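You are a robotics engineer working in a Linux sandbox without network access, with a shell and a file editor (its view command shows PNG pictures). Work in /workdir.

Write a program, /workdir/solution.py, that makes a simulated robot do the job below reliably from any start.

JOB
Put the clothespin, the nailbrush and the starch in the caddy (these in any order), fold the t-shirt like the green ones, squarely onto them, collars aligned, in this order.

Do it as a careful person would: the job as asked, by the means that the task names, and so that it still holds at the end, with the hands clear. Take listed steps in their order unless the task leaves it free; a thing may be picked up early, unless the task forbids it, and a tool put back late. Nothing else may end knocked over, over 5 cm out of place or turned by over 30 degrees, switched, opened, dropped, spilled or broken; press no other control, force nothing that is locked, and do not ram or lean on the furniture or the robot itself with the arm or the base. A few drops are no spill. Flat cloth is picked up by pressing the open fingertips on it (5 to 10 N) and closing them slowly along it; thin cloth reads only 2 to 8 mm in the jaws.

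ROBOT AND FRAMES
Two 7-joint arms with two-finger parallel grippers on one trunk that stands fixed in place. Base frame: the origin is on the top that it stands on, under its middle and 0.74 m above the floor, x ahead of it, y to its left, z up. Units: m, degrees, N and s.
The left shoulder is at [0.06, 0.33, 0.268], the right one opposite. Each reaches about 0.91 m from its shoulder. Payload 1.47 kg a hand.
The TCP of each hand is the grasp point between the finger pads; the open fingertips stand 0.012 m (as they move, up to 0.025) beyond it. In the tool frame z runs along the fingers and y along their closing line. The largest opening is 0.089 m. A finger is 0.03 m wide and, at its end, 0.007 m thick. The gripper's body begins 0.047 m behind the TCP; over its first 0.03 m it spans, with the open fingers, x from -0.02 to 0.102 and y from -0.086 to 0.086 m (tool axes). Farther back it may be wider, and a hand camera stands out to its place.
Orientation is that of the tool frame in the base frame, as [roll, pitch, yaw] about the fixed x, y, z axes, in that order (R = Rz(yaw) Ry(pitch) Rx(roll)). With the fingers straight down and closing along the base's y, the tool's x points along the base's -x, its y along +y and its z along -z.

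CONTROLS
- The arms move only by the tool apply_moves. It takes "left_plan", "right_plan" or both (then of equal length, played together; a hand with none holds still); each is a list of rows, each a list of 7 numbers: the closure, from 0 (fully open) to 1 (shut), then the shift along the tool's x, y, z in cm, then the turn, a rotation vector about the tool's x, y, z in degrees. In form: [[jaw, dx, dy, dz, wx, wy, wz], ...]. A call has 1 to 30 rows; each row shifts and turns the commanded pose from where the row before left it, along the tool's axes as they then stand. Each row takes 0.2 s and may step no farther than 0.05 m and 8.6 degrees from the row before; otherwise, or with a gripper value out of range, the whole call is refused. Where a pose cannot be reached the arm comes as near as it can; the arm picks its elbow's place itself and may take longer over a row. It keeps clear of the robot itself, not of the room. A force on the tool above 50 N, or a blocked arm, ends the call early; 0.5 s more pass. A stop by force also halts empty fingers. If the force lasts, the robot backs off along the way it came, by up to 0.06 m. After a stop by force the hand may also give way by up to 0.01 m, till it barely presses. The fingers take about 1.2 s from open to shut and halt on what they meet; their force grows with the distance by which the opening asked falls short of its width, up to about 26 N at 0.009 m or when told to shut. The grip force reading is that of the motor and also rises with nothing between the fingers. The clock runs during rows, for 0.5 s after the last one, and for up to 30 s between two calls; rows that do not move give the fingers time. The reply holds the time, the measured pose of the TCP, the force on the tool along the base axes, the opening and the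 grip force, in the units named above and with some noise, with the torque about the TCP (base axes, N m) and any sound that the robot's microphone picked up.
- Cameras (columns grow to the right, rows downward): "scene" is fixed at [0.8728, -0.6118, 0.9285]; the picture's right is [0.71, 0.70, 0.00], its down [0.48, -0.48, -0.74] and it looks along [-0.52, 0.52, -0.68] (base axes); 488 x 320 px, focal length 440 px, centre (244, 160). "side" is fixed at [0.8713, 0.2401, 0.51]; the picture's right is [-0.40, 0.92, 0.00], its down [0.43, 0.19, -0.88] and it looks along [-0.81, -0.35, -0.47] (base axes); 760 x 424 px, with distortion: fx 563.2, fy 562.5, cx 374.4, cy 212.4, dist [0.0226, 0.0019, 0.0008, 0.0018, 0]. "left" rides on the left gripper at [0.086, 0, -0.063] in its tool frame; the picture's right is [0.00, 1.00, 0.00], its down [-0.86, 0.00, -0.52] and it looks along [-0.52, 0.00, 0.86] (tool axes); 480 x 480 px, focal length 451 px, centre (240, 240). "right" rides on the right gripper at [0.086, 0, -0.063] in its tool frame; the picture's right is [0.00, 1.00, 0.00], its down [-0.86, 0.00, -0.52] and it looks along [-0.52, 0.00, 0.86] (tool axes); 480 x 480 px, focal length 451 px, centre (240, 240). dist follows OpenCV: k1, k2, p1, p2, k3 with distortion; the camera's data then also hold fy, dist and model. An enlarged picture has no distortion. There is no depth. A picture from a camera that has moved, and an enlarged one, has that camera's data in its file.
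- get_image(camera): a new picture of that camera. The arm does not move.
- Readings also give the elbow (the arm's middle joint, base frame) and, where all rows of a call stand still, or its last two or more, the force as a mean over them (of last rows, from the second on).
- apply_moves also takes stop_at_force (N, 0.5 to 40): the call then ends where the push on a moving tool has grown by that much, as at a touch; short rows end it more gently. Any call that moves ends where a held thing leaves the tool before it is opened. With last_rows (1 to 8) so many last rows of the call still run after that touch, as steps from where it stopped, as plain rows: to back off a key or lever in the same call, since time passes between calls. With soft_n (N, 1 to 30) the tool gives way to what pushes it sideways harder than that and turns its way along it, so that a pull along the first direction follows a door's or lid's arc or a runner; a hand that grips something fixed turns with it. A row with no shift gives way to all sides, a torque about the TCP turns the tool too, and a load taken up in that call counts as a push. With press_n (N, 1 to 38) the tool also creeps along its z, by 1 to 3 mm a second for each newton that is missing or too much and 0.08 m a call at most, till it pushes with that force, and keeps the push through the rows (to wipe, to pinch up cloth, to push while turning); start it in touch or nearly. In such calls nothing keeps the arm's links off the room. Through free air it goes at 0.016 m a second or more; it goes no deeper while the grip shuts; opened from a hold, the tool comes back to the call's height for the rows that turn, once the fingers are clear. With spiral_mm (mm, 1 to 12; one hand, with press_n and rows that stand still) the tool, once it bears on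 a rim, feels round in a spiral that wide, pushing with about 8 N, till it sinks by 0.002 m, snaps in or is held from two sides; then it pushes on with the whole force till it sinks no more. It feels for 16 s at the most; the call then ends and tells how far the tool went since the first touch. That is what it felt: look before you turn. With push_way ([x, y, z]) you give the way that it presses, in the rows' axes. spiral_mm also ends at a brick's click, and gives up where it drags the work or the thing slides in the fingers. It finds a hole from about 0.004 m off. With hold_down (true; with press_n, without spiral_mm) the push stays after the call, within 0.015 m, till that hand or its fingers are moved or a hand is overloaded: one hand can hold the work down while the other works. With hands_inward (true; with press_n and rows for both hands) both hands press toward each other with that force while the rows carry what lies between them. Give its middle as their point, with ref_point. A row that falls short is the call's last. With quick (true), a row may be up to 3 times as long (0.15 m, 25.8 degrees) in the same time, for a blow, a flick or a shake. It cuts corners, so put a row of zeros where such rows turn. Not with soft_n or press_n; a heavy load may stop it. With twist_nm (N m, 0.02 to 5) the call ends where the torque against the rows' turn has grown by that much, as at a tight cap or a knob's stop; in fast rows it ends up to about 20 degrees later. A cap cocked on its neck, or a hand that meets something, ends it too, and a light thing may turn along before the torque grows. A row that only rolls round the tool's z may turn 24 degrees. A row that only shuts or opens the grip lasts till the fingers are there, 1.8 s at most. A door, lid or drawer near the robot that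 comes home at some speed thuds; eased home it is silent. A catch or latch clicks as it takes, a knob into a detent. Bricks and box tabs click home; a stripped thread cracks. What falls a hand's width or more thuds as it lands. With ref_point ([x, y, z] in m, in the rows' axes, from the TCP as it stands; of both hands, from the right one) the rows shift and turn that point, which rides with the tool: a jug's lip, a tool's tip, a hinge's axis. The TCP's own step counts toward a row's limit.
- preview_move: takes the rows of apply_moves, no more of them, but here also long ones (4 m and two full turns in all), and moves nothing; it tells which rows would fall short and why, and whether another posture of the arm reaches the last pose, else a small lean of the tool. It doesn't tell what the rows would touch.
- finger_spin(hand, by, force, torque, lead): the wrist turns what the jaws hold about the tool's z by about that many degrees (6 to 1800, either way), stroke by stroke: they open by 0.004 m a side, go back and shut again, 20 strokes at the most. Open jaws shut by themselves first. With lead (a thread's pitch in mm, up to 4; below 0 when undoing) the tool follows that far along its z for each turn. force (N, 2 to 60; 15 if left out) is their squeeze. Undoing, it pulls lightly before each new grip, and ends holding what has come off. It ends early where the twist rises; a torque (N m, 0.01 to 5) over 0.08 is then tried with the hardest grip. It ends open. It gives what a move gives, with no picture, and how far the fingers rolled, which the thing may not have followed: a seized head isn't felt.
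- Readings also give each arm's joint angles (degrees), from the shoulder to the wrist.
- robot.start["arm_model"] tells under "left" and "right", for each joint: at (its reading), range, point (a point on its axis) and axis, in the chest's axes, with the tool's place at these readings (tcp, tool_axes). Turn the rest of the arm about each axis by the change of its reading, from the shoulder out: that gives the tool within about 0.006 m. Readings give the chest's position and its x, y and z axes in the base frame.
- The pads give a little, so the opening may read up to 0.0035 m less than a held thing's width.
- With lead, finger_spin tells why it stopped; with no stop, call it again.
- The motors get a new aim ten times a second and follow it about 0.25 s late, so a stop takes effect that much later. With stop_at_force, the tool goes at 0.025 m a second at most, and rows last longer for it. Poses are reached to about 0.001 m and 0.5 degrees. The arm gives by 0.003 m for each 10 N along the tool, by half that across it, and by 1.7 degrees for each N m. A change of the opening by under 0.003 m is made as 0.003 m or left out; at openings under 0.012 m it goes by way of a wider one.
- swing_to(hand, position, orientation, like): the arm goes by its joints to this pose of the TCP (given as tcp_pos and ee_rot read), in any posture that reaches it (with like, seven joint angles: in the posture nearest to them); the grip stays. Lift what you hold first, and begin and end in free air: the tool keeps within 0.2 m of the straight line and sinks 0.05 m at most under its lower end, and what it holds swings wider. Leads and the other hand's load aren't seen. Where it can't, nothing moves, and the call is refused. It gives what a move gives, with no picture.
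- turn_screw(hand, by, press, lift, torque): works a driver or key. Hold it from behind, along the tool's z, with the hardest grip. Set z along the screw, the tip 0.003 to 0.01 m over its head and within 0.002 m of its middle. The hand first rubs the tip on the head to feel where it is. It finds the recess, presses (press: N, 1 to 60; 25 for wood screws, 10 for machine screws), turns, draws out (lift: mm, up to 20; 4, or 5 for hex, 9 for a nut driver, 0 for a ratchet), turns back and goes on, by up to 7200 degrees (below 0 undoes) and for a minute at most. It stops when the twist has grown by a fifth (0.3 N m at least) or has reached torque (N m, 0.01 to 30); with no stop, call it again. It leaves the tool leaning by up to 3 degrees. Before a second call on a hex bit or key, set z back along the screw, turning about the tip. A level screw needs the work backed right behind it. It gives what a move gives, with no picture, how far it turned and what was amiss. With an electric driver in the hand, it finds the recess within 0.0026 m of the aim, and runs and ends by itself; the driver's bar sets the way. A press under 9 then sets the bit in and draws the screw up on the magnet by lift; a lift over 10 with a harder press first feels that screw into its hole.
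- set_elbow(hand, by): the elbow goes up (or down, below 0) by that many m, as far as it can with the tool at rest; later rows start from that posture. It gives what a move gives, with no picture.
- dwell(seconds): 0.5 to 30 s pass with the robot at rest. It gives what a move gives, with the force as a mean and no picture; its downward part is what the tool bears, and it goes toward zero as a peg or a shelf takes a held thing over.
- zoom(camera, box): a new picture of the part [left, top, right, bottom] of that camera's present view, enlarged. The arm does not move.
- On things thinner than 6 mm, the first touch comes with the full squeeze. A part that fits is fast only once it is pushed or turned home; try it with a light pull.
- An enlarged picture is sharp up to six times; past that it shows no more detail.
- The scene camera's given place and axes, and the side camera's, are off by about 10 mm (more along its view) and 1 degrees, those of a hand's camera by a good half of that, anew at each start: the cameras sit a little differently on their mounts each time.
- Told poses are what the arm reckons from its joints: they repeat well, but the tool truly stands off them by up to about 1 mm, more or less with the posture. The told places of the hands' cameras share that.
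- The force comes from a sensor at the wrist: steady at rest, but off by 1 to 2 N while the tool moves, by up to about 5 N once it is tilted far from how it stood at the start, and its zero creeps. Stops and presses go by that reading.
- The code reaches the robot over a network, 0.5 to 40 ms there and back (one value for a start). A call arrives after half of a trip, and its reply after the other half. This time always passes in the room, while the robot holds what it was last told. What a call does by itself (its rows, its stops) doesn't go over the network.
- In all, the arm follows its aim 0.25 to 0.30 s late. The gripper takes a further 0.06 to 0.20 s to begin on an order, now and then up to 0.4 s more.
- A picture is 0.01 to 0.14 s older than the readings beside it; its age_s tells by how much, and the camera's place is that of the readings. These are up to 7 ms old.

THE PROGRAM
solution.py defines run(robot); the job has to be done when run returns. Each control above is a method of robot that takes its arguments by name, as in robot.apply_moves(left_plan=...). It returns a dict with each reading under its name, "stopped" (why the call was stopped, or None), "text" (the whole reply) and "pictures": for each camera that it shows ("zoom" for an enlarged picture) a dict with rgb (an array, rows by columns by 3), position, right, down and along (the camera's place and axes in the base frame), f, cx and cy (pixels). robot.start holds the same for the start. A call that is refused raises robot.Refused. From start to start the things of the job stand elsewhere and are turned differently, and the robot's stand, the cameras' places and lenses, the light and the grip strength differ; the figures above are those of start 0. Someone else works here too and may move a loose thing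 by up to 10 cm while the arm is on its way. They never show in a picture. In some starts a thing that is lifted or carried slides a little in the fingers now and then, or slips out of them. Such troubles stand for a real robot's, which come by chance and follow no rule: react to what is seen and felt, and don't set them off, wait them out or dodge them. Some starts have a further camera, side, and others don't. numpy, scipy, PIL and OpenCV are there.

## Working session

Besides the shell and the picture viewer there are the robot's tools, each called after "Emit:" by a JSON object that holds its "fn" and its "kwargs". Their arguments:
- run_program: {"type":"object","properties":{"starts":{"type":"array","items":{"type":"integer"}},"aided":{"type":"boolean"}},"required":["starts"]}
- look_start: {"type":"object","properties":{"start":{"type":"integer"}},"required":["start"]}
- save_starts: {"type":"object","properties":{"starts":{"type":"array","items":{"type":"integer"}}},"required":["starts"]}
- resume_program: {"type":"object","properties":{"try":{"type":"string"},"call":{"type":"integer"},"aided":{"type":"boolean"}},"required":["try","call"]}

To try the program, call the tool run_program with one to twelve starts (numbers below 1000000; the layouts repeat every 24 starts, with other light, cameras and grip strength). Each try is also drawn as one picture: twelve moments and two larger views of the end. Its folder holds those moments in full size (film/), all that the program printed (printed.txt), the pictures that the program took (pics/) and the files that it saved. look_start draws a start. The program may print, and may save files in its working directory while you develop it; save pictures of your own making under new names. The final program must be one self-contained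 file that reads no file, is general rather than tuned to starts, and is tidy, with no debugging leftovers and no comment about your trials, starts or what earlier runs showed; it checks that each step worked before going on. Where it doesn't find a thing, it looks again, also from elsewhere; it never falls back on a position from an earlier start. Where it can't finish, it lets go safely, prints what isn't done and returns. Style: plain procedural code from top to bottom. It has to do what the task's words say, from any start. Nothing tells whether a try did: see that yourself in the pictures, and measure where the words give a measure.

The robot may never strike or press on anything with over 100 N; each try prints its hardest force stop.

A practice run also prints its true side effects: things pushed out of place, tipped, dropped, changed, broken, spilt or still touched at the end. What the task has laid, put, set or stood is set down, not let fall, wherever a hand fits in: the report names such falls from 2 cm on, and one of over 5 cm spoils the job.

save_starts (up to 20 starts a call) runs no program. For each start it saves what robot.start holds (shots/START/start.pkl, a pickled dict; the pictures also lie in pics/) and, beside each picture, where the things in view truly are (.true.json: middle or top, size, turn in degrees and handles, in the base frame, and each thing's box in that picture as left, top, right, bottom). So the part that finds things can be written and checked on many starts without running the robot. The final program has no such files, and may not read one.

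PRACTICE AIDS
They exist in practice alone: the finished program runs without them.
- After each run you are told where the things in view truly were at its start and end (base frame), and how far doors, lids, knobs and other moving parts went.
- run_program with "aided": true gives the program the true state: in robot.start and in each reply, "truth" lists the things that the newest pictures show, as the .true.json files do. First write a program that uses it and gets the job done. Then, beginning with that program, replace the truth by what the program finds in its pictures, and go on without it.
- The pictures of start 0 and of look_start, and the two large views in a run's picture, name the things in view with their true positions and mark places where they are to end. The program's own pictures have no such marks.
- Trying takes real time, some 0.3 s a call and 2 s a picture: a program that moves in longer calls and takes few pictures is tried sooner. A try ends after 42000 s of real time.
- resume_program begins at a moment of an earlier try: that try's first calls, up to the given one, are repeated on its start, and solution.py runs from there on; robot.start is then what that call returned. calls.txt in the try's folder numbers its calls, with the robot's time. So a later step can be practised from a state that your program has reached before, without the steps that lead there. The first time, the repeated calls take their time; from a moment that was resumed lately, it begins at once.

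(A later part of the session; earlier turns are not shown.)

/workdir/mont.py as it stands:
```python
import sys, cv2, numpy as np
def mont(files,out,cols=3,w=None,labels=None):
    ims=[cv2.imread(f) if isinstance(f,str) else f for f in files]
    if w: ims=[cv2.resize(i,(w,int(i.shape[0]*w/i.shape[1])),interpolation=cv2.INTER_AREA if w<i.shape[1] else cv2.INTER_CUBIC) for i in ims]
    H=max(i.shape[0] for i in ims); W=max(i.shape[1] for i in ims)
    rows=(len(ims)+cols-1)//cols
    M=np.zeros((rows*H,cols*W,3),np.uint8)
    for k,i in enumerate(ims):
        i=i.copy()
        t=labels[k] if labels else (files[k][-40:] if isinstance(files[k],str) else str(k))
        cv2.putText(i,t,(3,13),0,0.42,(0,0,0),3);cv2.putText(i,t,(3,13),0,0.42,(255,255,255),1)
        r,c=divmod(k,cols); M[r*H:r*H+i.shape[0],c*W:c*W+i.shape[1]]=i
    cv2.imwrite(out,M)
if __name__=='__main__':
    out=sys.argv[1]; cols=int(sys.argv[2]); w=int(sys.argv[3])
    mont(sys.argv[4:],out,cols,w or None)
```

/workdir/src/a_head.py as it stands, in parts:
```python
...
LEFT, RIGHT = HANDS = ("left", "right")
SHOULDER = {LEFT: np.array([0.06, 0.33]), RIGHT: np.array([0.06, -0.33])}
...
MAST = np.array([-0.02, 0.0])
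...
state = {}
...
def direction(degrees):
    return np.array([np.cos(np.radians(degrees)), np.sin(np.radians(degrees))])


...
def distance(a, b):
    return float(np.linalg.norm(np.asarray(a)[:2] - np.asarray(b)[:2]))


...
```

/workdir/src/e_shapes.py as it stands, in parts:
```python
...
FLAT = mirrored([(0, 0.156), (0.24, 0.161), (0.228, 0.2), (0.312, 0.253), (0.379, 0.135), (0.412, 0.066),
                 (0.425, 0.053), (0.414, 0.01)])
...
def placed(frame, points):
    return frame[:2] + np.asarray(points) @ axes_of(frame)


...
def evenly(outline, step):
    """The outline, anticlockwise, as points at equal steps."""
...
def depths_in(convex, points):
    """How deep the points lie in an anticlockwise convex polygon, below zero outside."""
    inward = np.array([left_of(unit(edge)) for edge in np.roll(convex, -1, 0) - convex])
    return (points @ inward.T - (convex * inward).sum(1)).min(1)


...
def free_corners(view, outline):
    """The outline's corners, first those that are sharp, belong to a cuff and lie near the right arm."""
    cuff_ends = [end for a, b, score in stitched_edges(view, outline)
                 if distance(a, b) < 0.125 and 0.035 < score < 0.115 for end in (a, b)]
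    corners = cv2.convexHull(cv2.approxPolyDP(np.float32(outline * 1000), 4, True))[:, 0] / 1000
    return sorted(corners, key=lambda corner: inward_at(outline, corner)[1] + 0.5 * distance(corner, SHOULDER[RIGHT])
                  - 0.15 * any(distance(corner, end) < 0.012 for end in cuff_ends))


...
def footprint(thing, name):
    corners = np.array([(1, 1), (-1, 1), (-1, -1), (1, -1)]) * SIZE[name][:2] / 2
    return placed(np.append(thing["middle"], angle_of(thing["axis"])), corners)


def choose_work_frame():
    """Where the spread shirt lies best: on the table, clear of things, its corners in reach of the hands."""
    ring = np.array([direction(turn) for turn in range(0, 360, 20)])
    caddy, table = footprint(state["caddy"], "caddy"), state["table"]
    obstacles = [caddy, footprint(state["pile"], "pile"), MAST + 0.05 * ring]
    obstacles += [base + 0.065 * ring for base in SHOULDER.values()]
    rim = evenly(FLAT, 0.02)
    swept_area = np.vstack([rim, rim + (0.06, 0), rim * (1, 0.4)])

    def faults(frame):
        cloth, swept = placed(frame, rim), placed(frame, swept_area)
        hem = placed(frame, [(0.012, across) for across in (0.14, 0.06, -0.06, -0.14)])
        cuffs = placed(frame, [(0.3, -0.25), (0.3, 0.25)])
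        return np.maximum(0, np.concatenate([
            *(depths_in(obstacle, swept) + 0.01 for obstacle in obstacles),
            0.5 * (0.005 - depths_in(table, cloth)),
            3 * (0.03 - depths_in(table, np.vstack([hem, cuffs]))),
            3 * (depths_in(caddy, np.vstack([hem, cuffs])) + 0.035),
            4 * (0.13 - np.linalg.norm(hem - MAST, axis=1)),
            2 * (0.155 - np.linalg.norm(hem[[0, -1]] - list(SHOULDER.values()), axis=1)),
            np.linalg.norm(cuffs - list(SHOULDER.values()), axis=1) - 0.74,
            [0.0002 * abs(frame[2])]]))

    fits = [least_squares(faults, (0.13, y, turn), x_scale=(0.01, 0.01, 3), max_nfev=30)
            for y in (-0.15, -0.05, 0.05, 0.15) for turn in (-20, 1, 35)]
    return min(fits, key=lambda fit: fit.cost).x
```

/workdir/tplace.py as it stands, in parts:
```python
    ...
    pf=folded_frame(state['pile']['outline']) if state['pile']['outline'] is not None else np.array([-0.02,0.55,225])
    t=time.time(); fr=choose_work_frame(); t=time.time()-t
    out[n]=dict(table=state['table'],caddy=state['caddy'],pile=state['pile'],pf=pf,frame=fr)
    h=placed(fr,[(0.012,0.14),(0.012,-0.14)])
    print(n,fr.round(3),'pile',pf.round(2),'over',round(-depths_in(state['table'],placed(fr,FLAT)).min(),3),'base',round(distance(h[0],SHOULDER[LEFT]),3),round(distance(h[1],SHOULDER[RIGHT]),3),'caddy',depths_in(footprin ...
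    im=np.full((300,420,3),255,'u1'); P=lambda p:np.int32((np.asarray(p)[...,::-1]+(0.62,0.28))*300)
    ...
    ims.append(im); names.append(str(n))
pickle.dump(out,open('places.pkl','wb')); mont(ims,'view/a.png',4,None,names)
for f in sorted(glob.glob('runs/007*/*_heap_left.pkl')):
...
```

View /workdir/view/a.png

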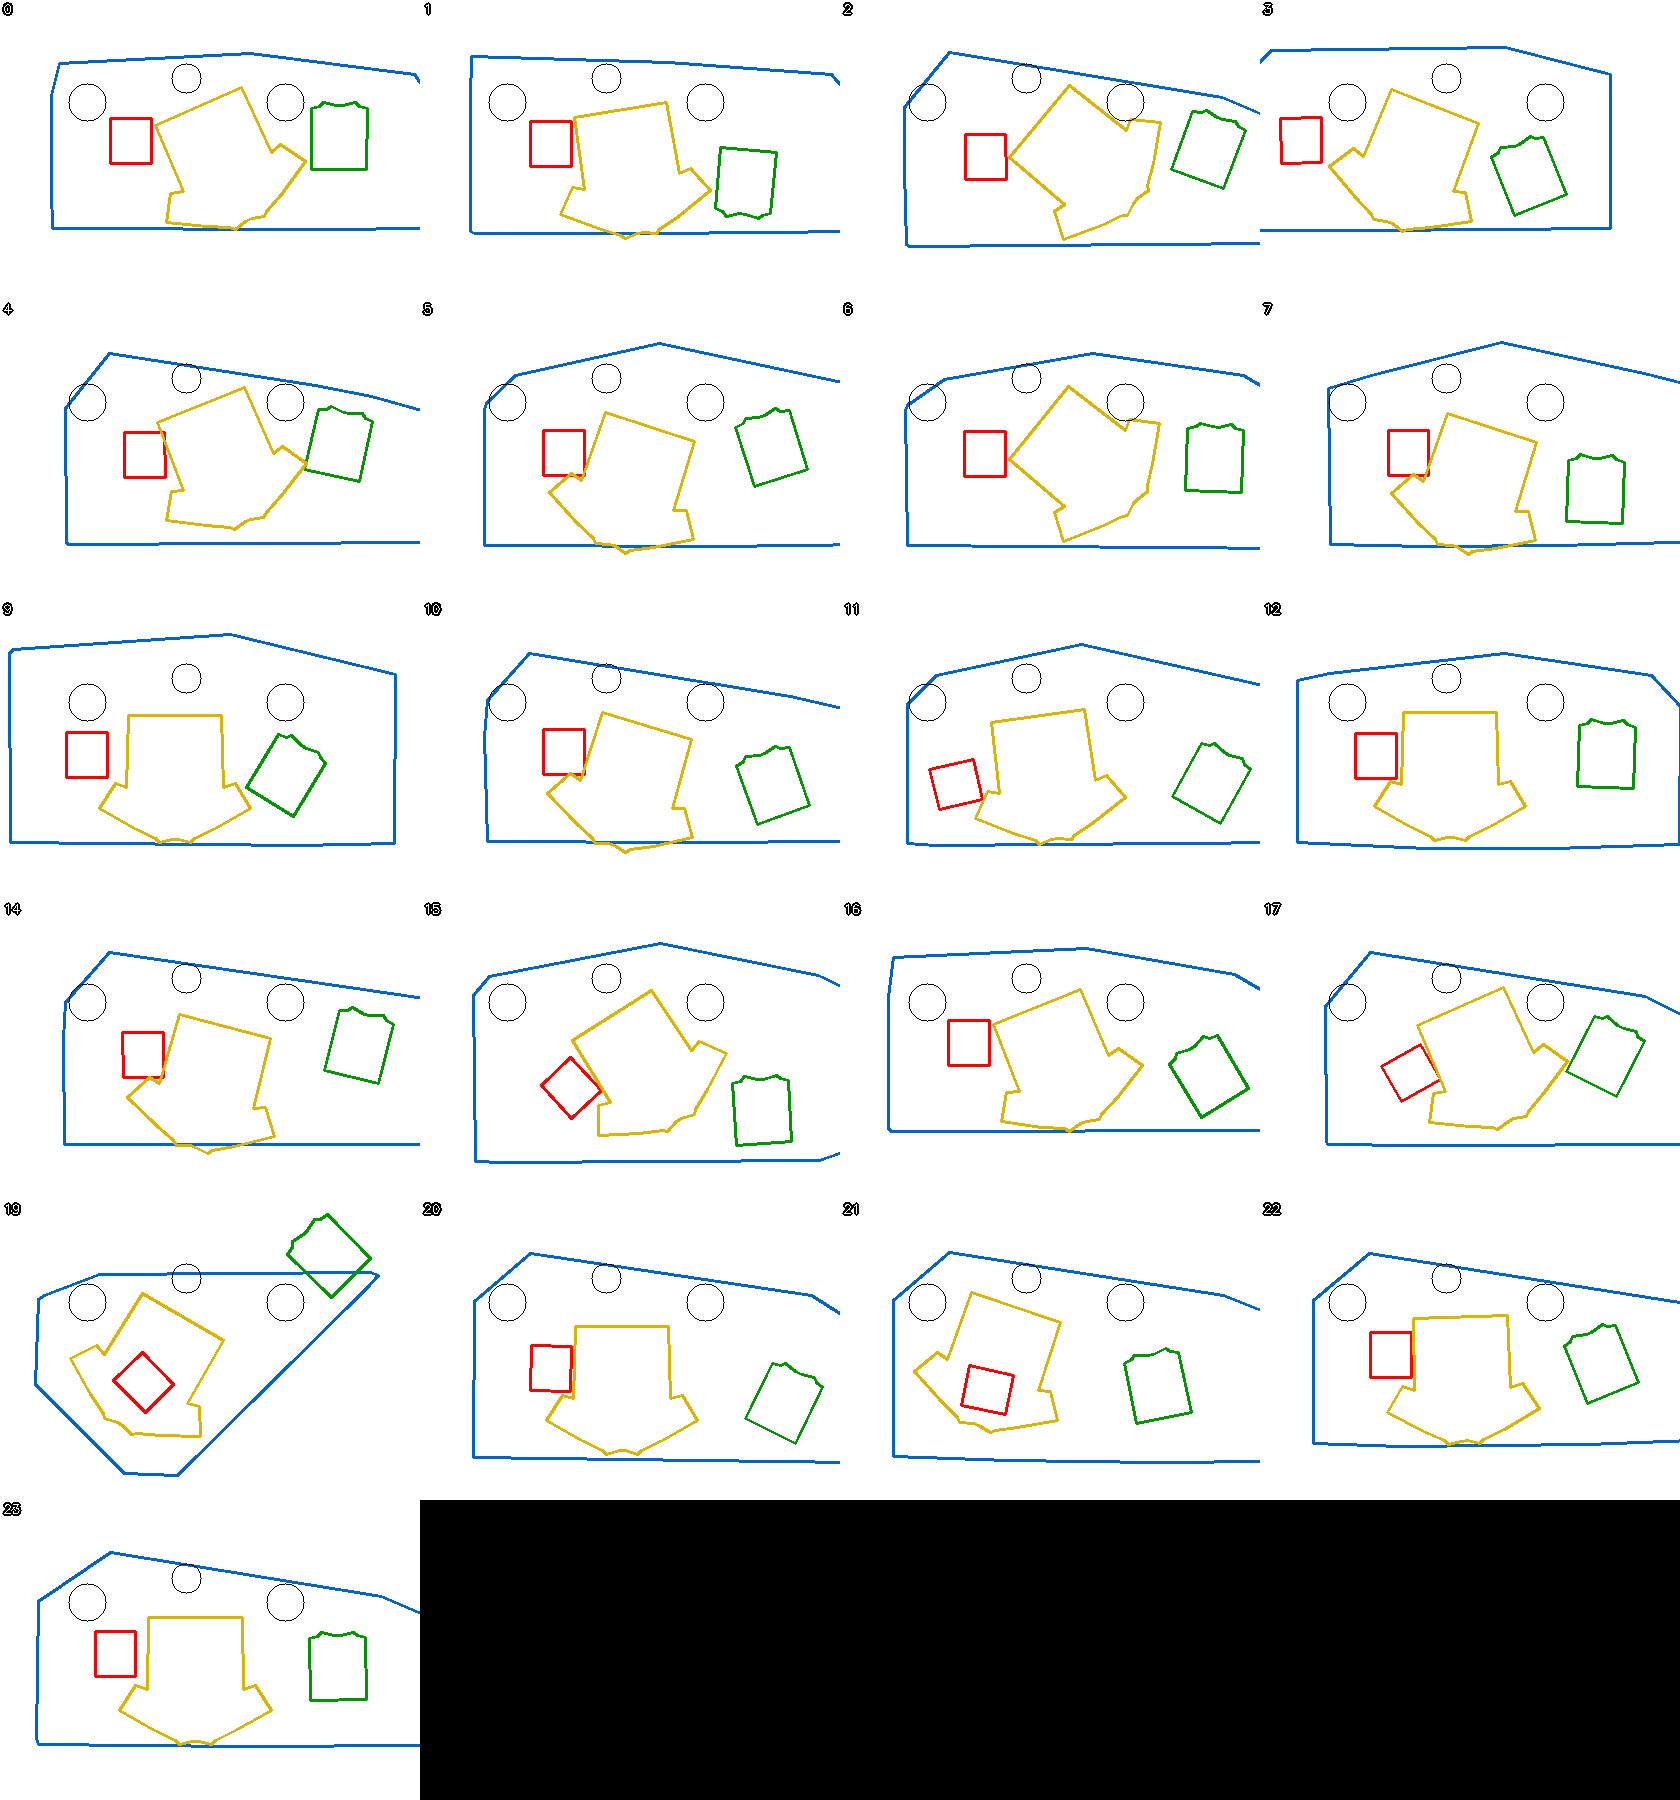

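```bash
cd /workdir; python3 - <<'E'
s=open('src/e_shapes.py').read()
i=s.index('def choose_work_frame')
s=s[:i]+'''def plan_room(leeway):
    """Where the spread shirt lies best, and the shift of the caddy, within the leeway, that makes room for it."""
    ring = np.array([direction(turn) for turn in range(0, 360, 20)])
    table, bases = state["table"], np.array([SHOULDER[LEFT], SHOULDER[RIGHT]])
    fixed = [footprint(state["pile"], "pile"), MAST + 0.05 * ring, *(base + 0.065 * ring for base in bases)]
    rim = evenly(FLAT, 0.02)
    swept_area = np.vstack([rim, rim + (0.06, 0), *(rim[::3] * (1, share) for share in (0.2, 0.45, 0.7))])

    def shift_of(plan):
        return leeway * plan[3:] / np.sqrt(1 + plan[3:] @ plan[3:])

    def faults(plan):
        caddy = footprint(state["caddy"], "caddy") + shift_of(plan)
        cloth, swept = placed(plan, rim), placed(plan, swept_area)
        hem = placed(plan, [(0.012, across) for across in (0.14, 0.06, -0.06, -0.14)])
        cuffs = placed(plan, [(0.3, 0.25), (0.3, -0.25)])
        return np.maximum(0, np.concatenate([
            *(depths_in(obstacle, swept) + 0.012 for obstacle in (caddy, *fixed)),
            *(3 * (depths_in(obstacle, evenly(caddy, 0.03)) + 0.015) for obstacle in fixed),
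            3 * (0.01 - depths_in(table, caddy)),
            0.5 * (0.01 - depths_in(table, cloth)),
            3 * (0.03 - depths_in(table, np.vstack([hem, cuffs]))),
            3 * (depths_in(caddy, np.vstack([hem, cuffs])) + 0.035),
            4 * (0.13 - np.linalg.norm(hem - MAST, axis=1)),
            2 * (0.16 - np.linalg.norm(hem[[0, -1]] - bases, axis=1)),
            0.5 * (0.28 - np.linalg.norm(cuffs - bases, axis=1)),
            np.linalg.norm(cuffs - bases[::-1], axis=1) - 0.74,
            [0.0005 * abs(plan[2]), 0.002 * np.linalg.norm(plan[3:])]]))

    fits = [least_squares(faults, (0.13, y, turn, 0.1, -0.1), x_scale=(0.01, 0.01, 3, 0.3, 0.3), max_nfev=40)
            for y in (-0.05, 0.05, 0.15) for turn in (-20, 1, 35)]
    plan = min(fits, key=lambda fit: fit.cost).x
    return plan[:3], shift_of(plan)


'''
s=s.replace("+ 0.5 * distance(corner, SHOULDER[RIGHT])","+ 0.8 * distance(corner, SHOULDER[RIGHT])")
open('src/e_shapes.py','w').write(s)
t=open('tplace.py').read()
t=t.replace("t=time.time(); fr=choose_work_frame(); t=time.time()-t","t=time.time(); fr,sh=plan_room(0.04); t=time.time()-t; c0=dict(state['caddy']); state['caddy']=dict(c0,middle=c0['middle']+sh)").replace("caddy=state['caddy']","caddy=c0,shift=sh").replace("print(n,fr.round(3),'pile',pf.round(2)","print(n,fr.round(3).tolist(),sh.round(3)")
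open('tplace.py','w').write(t)
E
python3 tplace.py
```

```text
Traceback (most recent call last):
  File "/workdir/tplace.py", line 17, in <module>
    t=time.time(); fr,sh=plan_room(0.04); t=time.time()-t; c0=dict(state['caddy']); state['caddy']=dict(c0,middle=c0['middle']+sh)
                         ~~~~~~~~~^^^^^^
  File "<string>", line 533, in plan_room
ValueError: operands could not be broadcast together with shapes (1437,) (1441,) 
```

View /workdir/view/a.png

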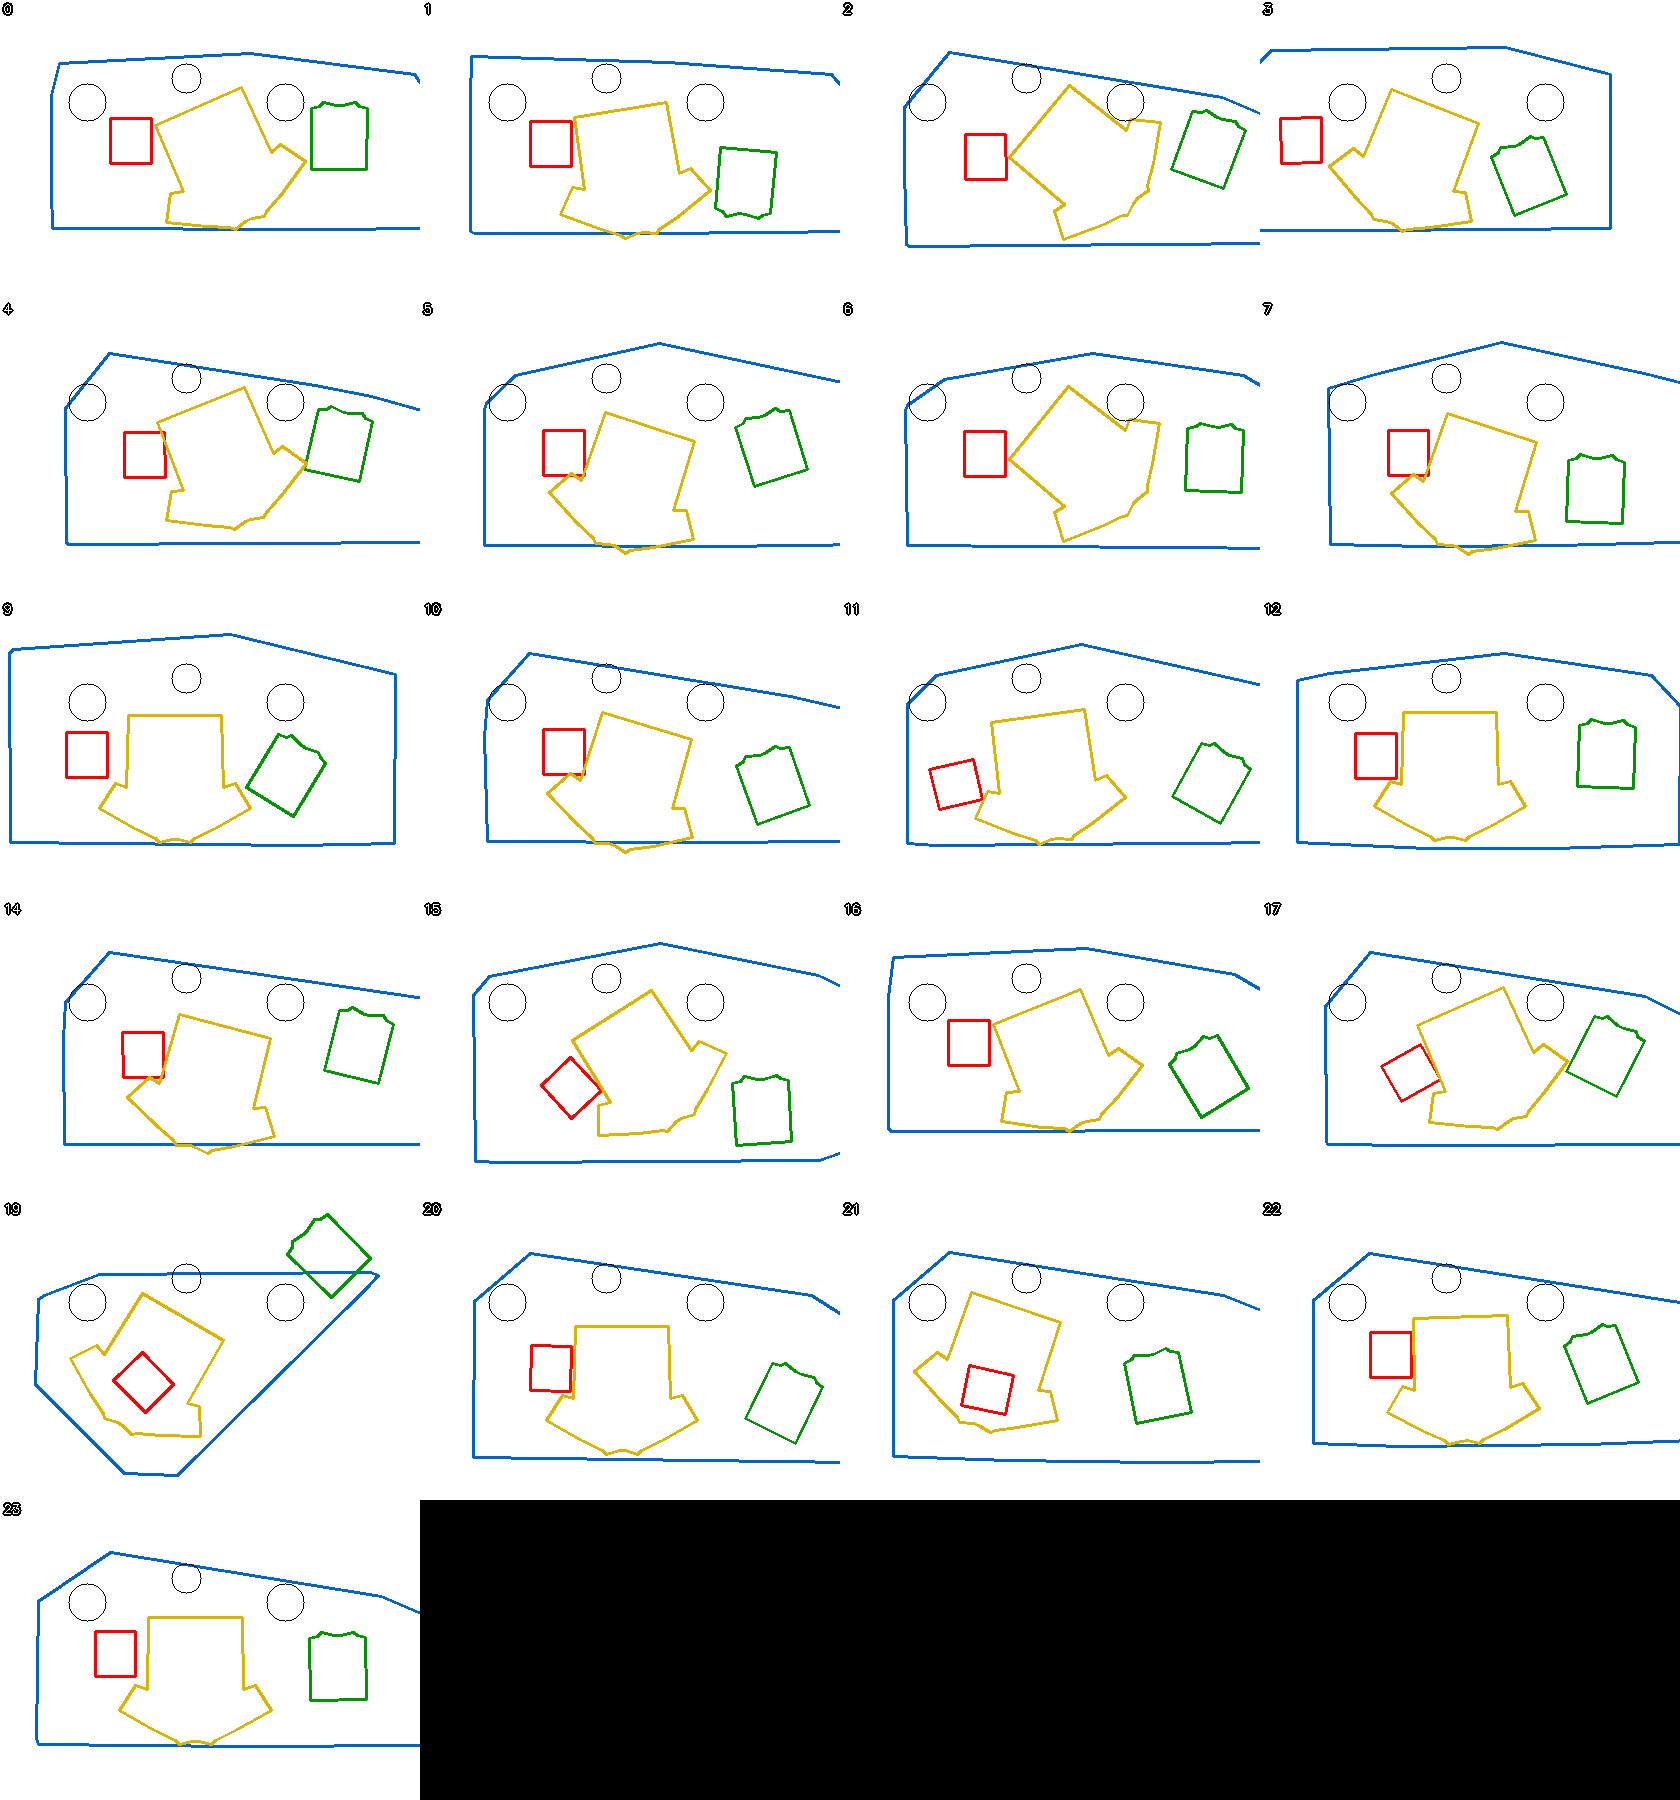

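```bash
cd /workdir; python3 - <<'E'
s=open('src/e_shapes.py').read()
s=s.replace('''            *(3 * (depths_in(obstacle, evenly(caddy, 0.03)) + 0.015) for obstacle in fixed),
''','''            *(3 * (depths_in(obstacle, caddy_rim + shift_of(plan)) + 0.015) for obstacle in fixed),
''').replace('''    rim = evenly(FLAT, 0.02)
    swept_area''','''    rim, caddy_rim = evenly(FLAT, 0.02), evenly(footprint(state["caddy"], "caddy"), 0.03)
    swept_area''')
open('src/e_shapes.py','w').write(s)
E
sed -i "s/mont(ims,'view\/a.png',4,None,names)/mont([cv2.resize(i,None,fx=.7,fy=.7,interpolation=cv2.INTER_AREA) for i in ims],'view\/a.png',5,None,names)/" tplace.py; python3 tplace.py
```

```text
0 [0.079, 0.025, 13.797] [ 0.007 -0.026] over 0.02 base 0.166 0.231 caddy -0.017 pile -0.087 1.2
1 [0.081, 0.019, 10.402] [ 0.002 -0.036] over 0.01 base 0.171 0.221 caddy -0.017 pile -0.041 1.2
2 [0.093, 0.037, 14.774] [ 0.011 -0.037] over -0.021 base 0.155 0.248 caddy -0.003 pile -0.11 1.1
3 [0.08, -0.023, -12.569] [ 0. -0.] over 0.018 base 0.228 0.168 caddy -0.077 pile -0.031 1.0
4 [0.09, 0.036, 13.711] [ 0.01  -0.037] over -0.018 base 0.155 0.245 caddy -0.003 pile -0.046 1.0
5 [0.084, 0.036, 12.692] [ 0.01  -0.037] over -0.029 base 0.155 0.241 caddy -0.003 pile -0.14 1.2
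6 [0.137, 0.115, -17.059] [-0.019 -0.033] over 0.017 base 0.155 0.311 caddy -0.003 pile -0.274 1.5
7 [0.08, 0.041, 16.789] [ 0.012 -0.037] over -0.038 base 0.152 0.251 caddy 0.0 pile -0.032 2.1
9 [0.095, -0.035, 0.0] [ 0. -0.] over -0.013 base 0.229 0.163 caddy -0.023 pile -0.015 1.1
10 [0.084, 0.036, 12.68] [ 0.01  -0.037] over -0.019 base 0.155 0.241 caddy -0.003 pile -0.095 1.1
11 [0.101, 0.035, 4.698] [-0.016 -0.022] over -0.006 base 0.16 0.236 caddy -0.005 pile -0.126 1.4
12 [0.105, 0.041, 0.0] [ 0. -0.] over -0.018 base 0.16 0.238 caddy -0.019 pile -0.156 1.4
14 [0.09, 0.035, 12.305] [ 0.009 -0.037] over -0.019 base 0.156 0.241 caddy -0.005 pile -0.104 1.1
15 [0.123, 0.037, 19.599] [ 0.002 -0.038] over -0.05 base 0.16 0.268 caddy -0.004 pile -0.04 1.1
16 [0.08, 0.022, 11.904] [ 0.003 -0.025] over 0.017 base 0.169 0.226 caddy -0.017 pile -0.158 1.2
17 [0.102, 0.038, 19.617] [ 0.017 -0.035] over -0.018 base 0.157 0.26 caddy -0.003 pile -0.024 0.9
19 no pile
19 [0.143, -0.036, -27.771] [-0.024  0.03 ] over -0.022 base 0.294 0.167 caddy -0.047 pile -0.389 0.9
20 [0.141, 0.054, 0.036] [-0.001 -0.001] over -0.019 base 0.164 0.261 caddy -0.012 pile -0.148 1.4
21 [0.143, 0.045, 12.9] [-0.    -0.039] over -0.022 base 0.159 0.272 caddy 0.0 pile 0.001 1.2
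22 [0.104, 0.04, 0.589] [ 0.    -0.015] over -0.009 base 0.16 0.237 caddy -0.012 pile -0.142 1.4
23 [0.103, 0.033, 0.0] [ 0. -0.] over -0.011 base 0.167 0.229 caddy -0.023 pile -0.139 1.0
007_start108/34_heap_left.pkl [[0.1, -0.07], [-0.01, 0.11]] [0.32, 0.38, 0.41]
007_start136/31_heap_left.pkl [[0.09, -0.08], [0.1, 0.03]] [0.34, 0.38, 0.38]
007_start156/34_heap_left.pkl [[0.1, -0.07], [-0.11, 0.06]] [0.32, 0.39, 0.38]
007_start20/38_heap_left.pkl [[0.06, -0.11], [-0.04, -0.12]] [0.32, 0.39, 0.38]
007_start208/27_heap_left.pkl [[0.09, -0.08], [0.01, 0.11]] [0.33, 0.38, 0.41]
007_start228/34_heap_left.pkl [[0.1, -0.07], [0.01, 0.11]] [0.31, 0.36, 0.43]
007_start260/27_heap_left.pkl [[0.06, -0.11], [-0.04, -0.11]] [0.32, 0.39, 0.36]
007_start280/27_heap_left.pkl [[0.09, -0.08], [-0.05, -0.09]] [0.34, 0.39, 0.38]
007_start36/34_heap_left.pkl [[0.1, -0.07], [-0.11, 0.06]] [0.32, 0.38, 0.36]
007_start64/35_heap_left.pkl [[0.09, -0.08], [-0.05, -0.09]] [0.33, 0.39, 0.43]
007_start92/38_heap_left.pkl [[0.06, -0.11], [-0.04, -0.11]] [0.29, 0.41, 0.33]
```

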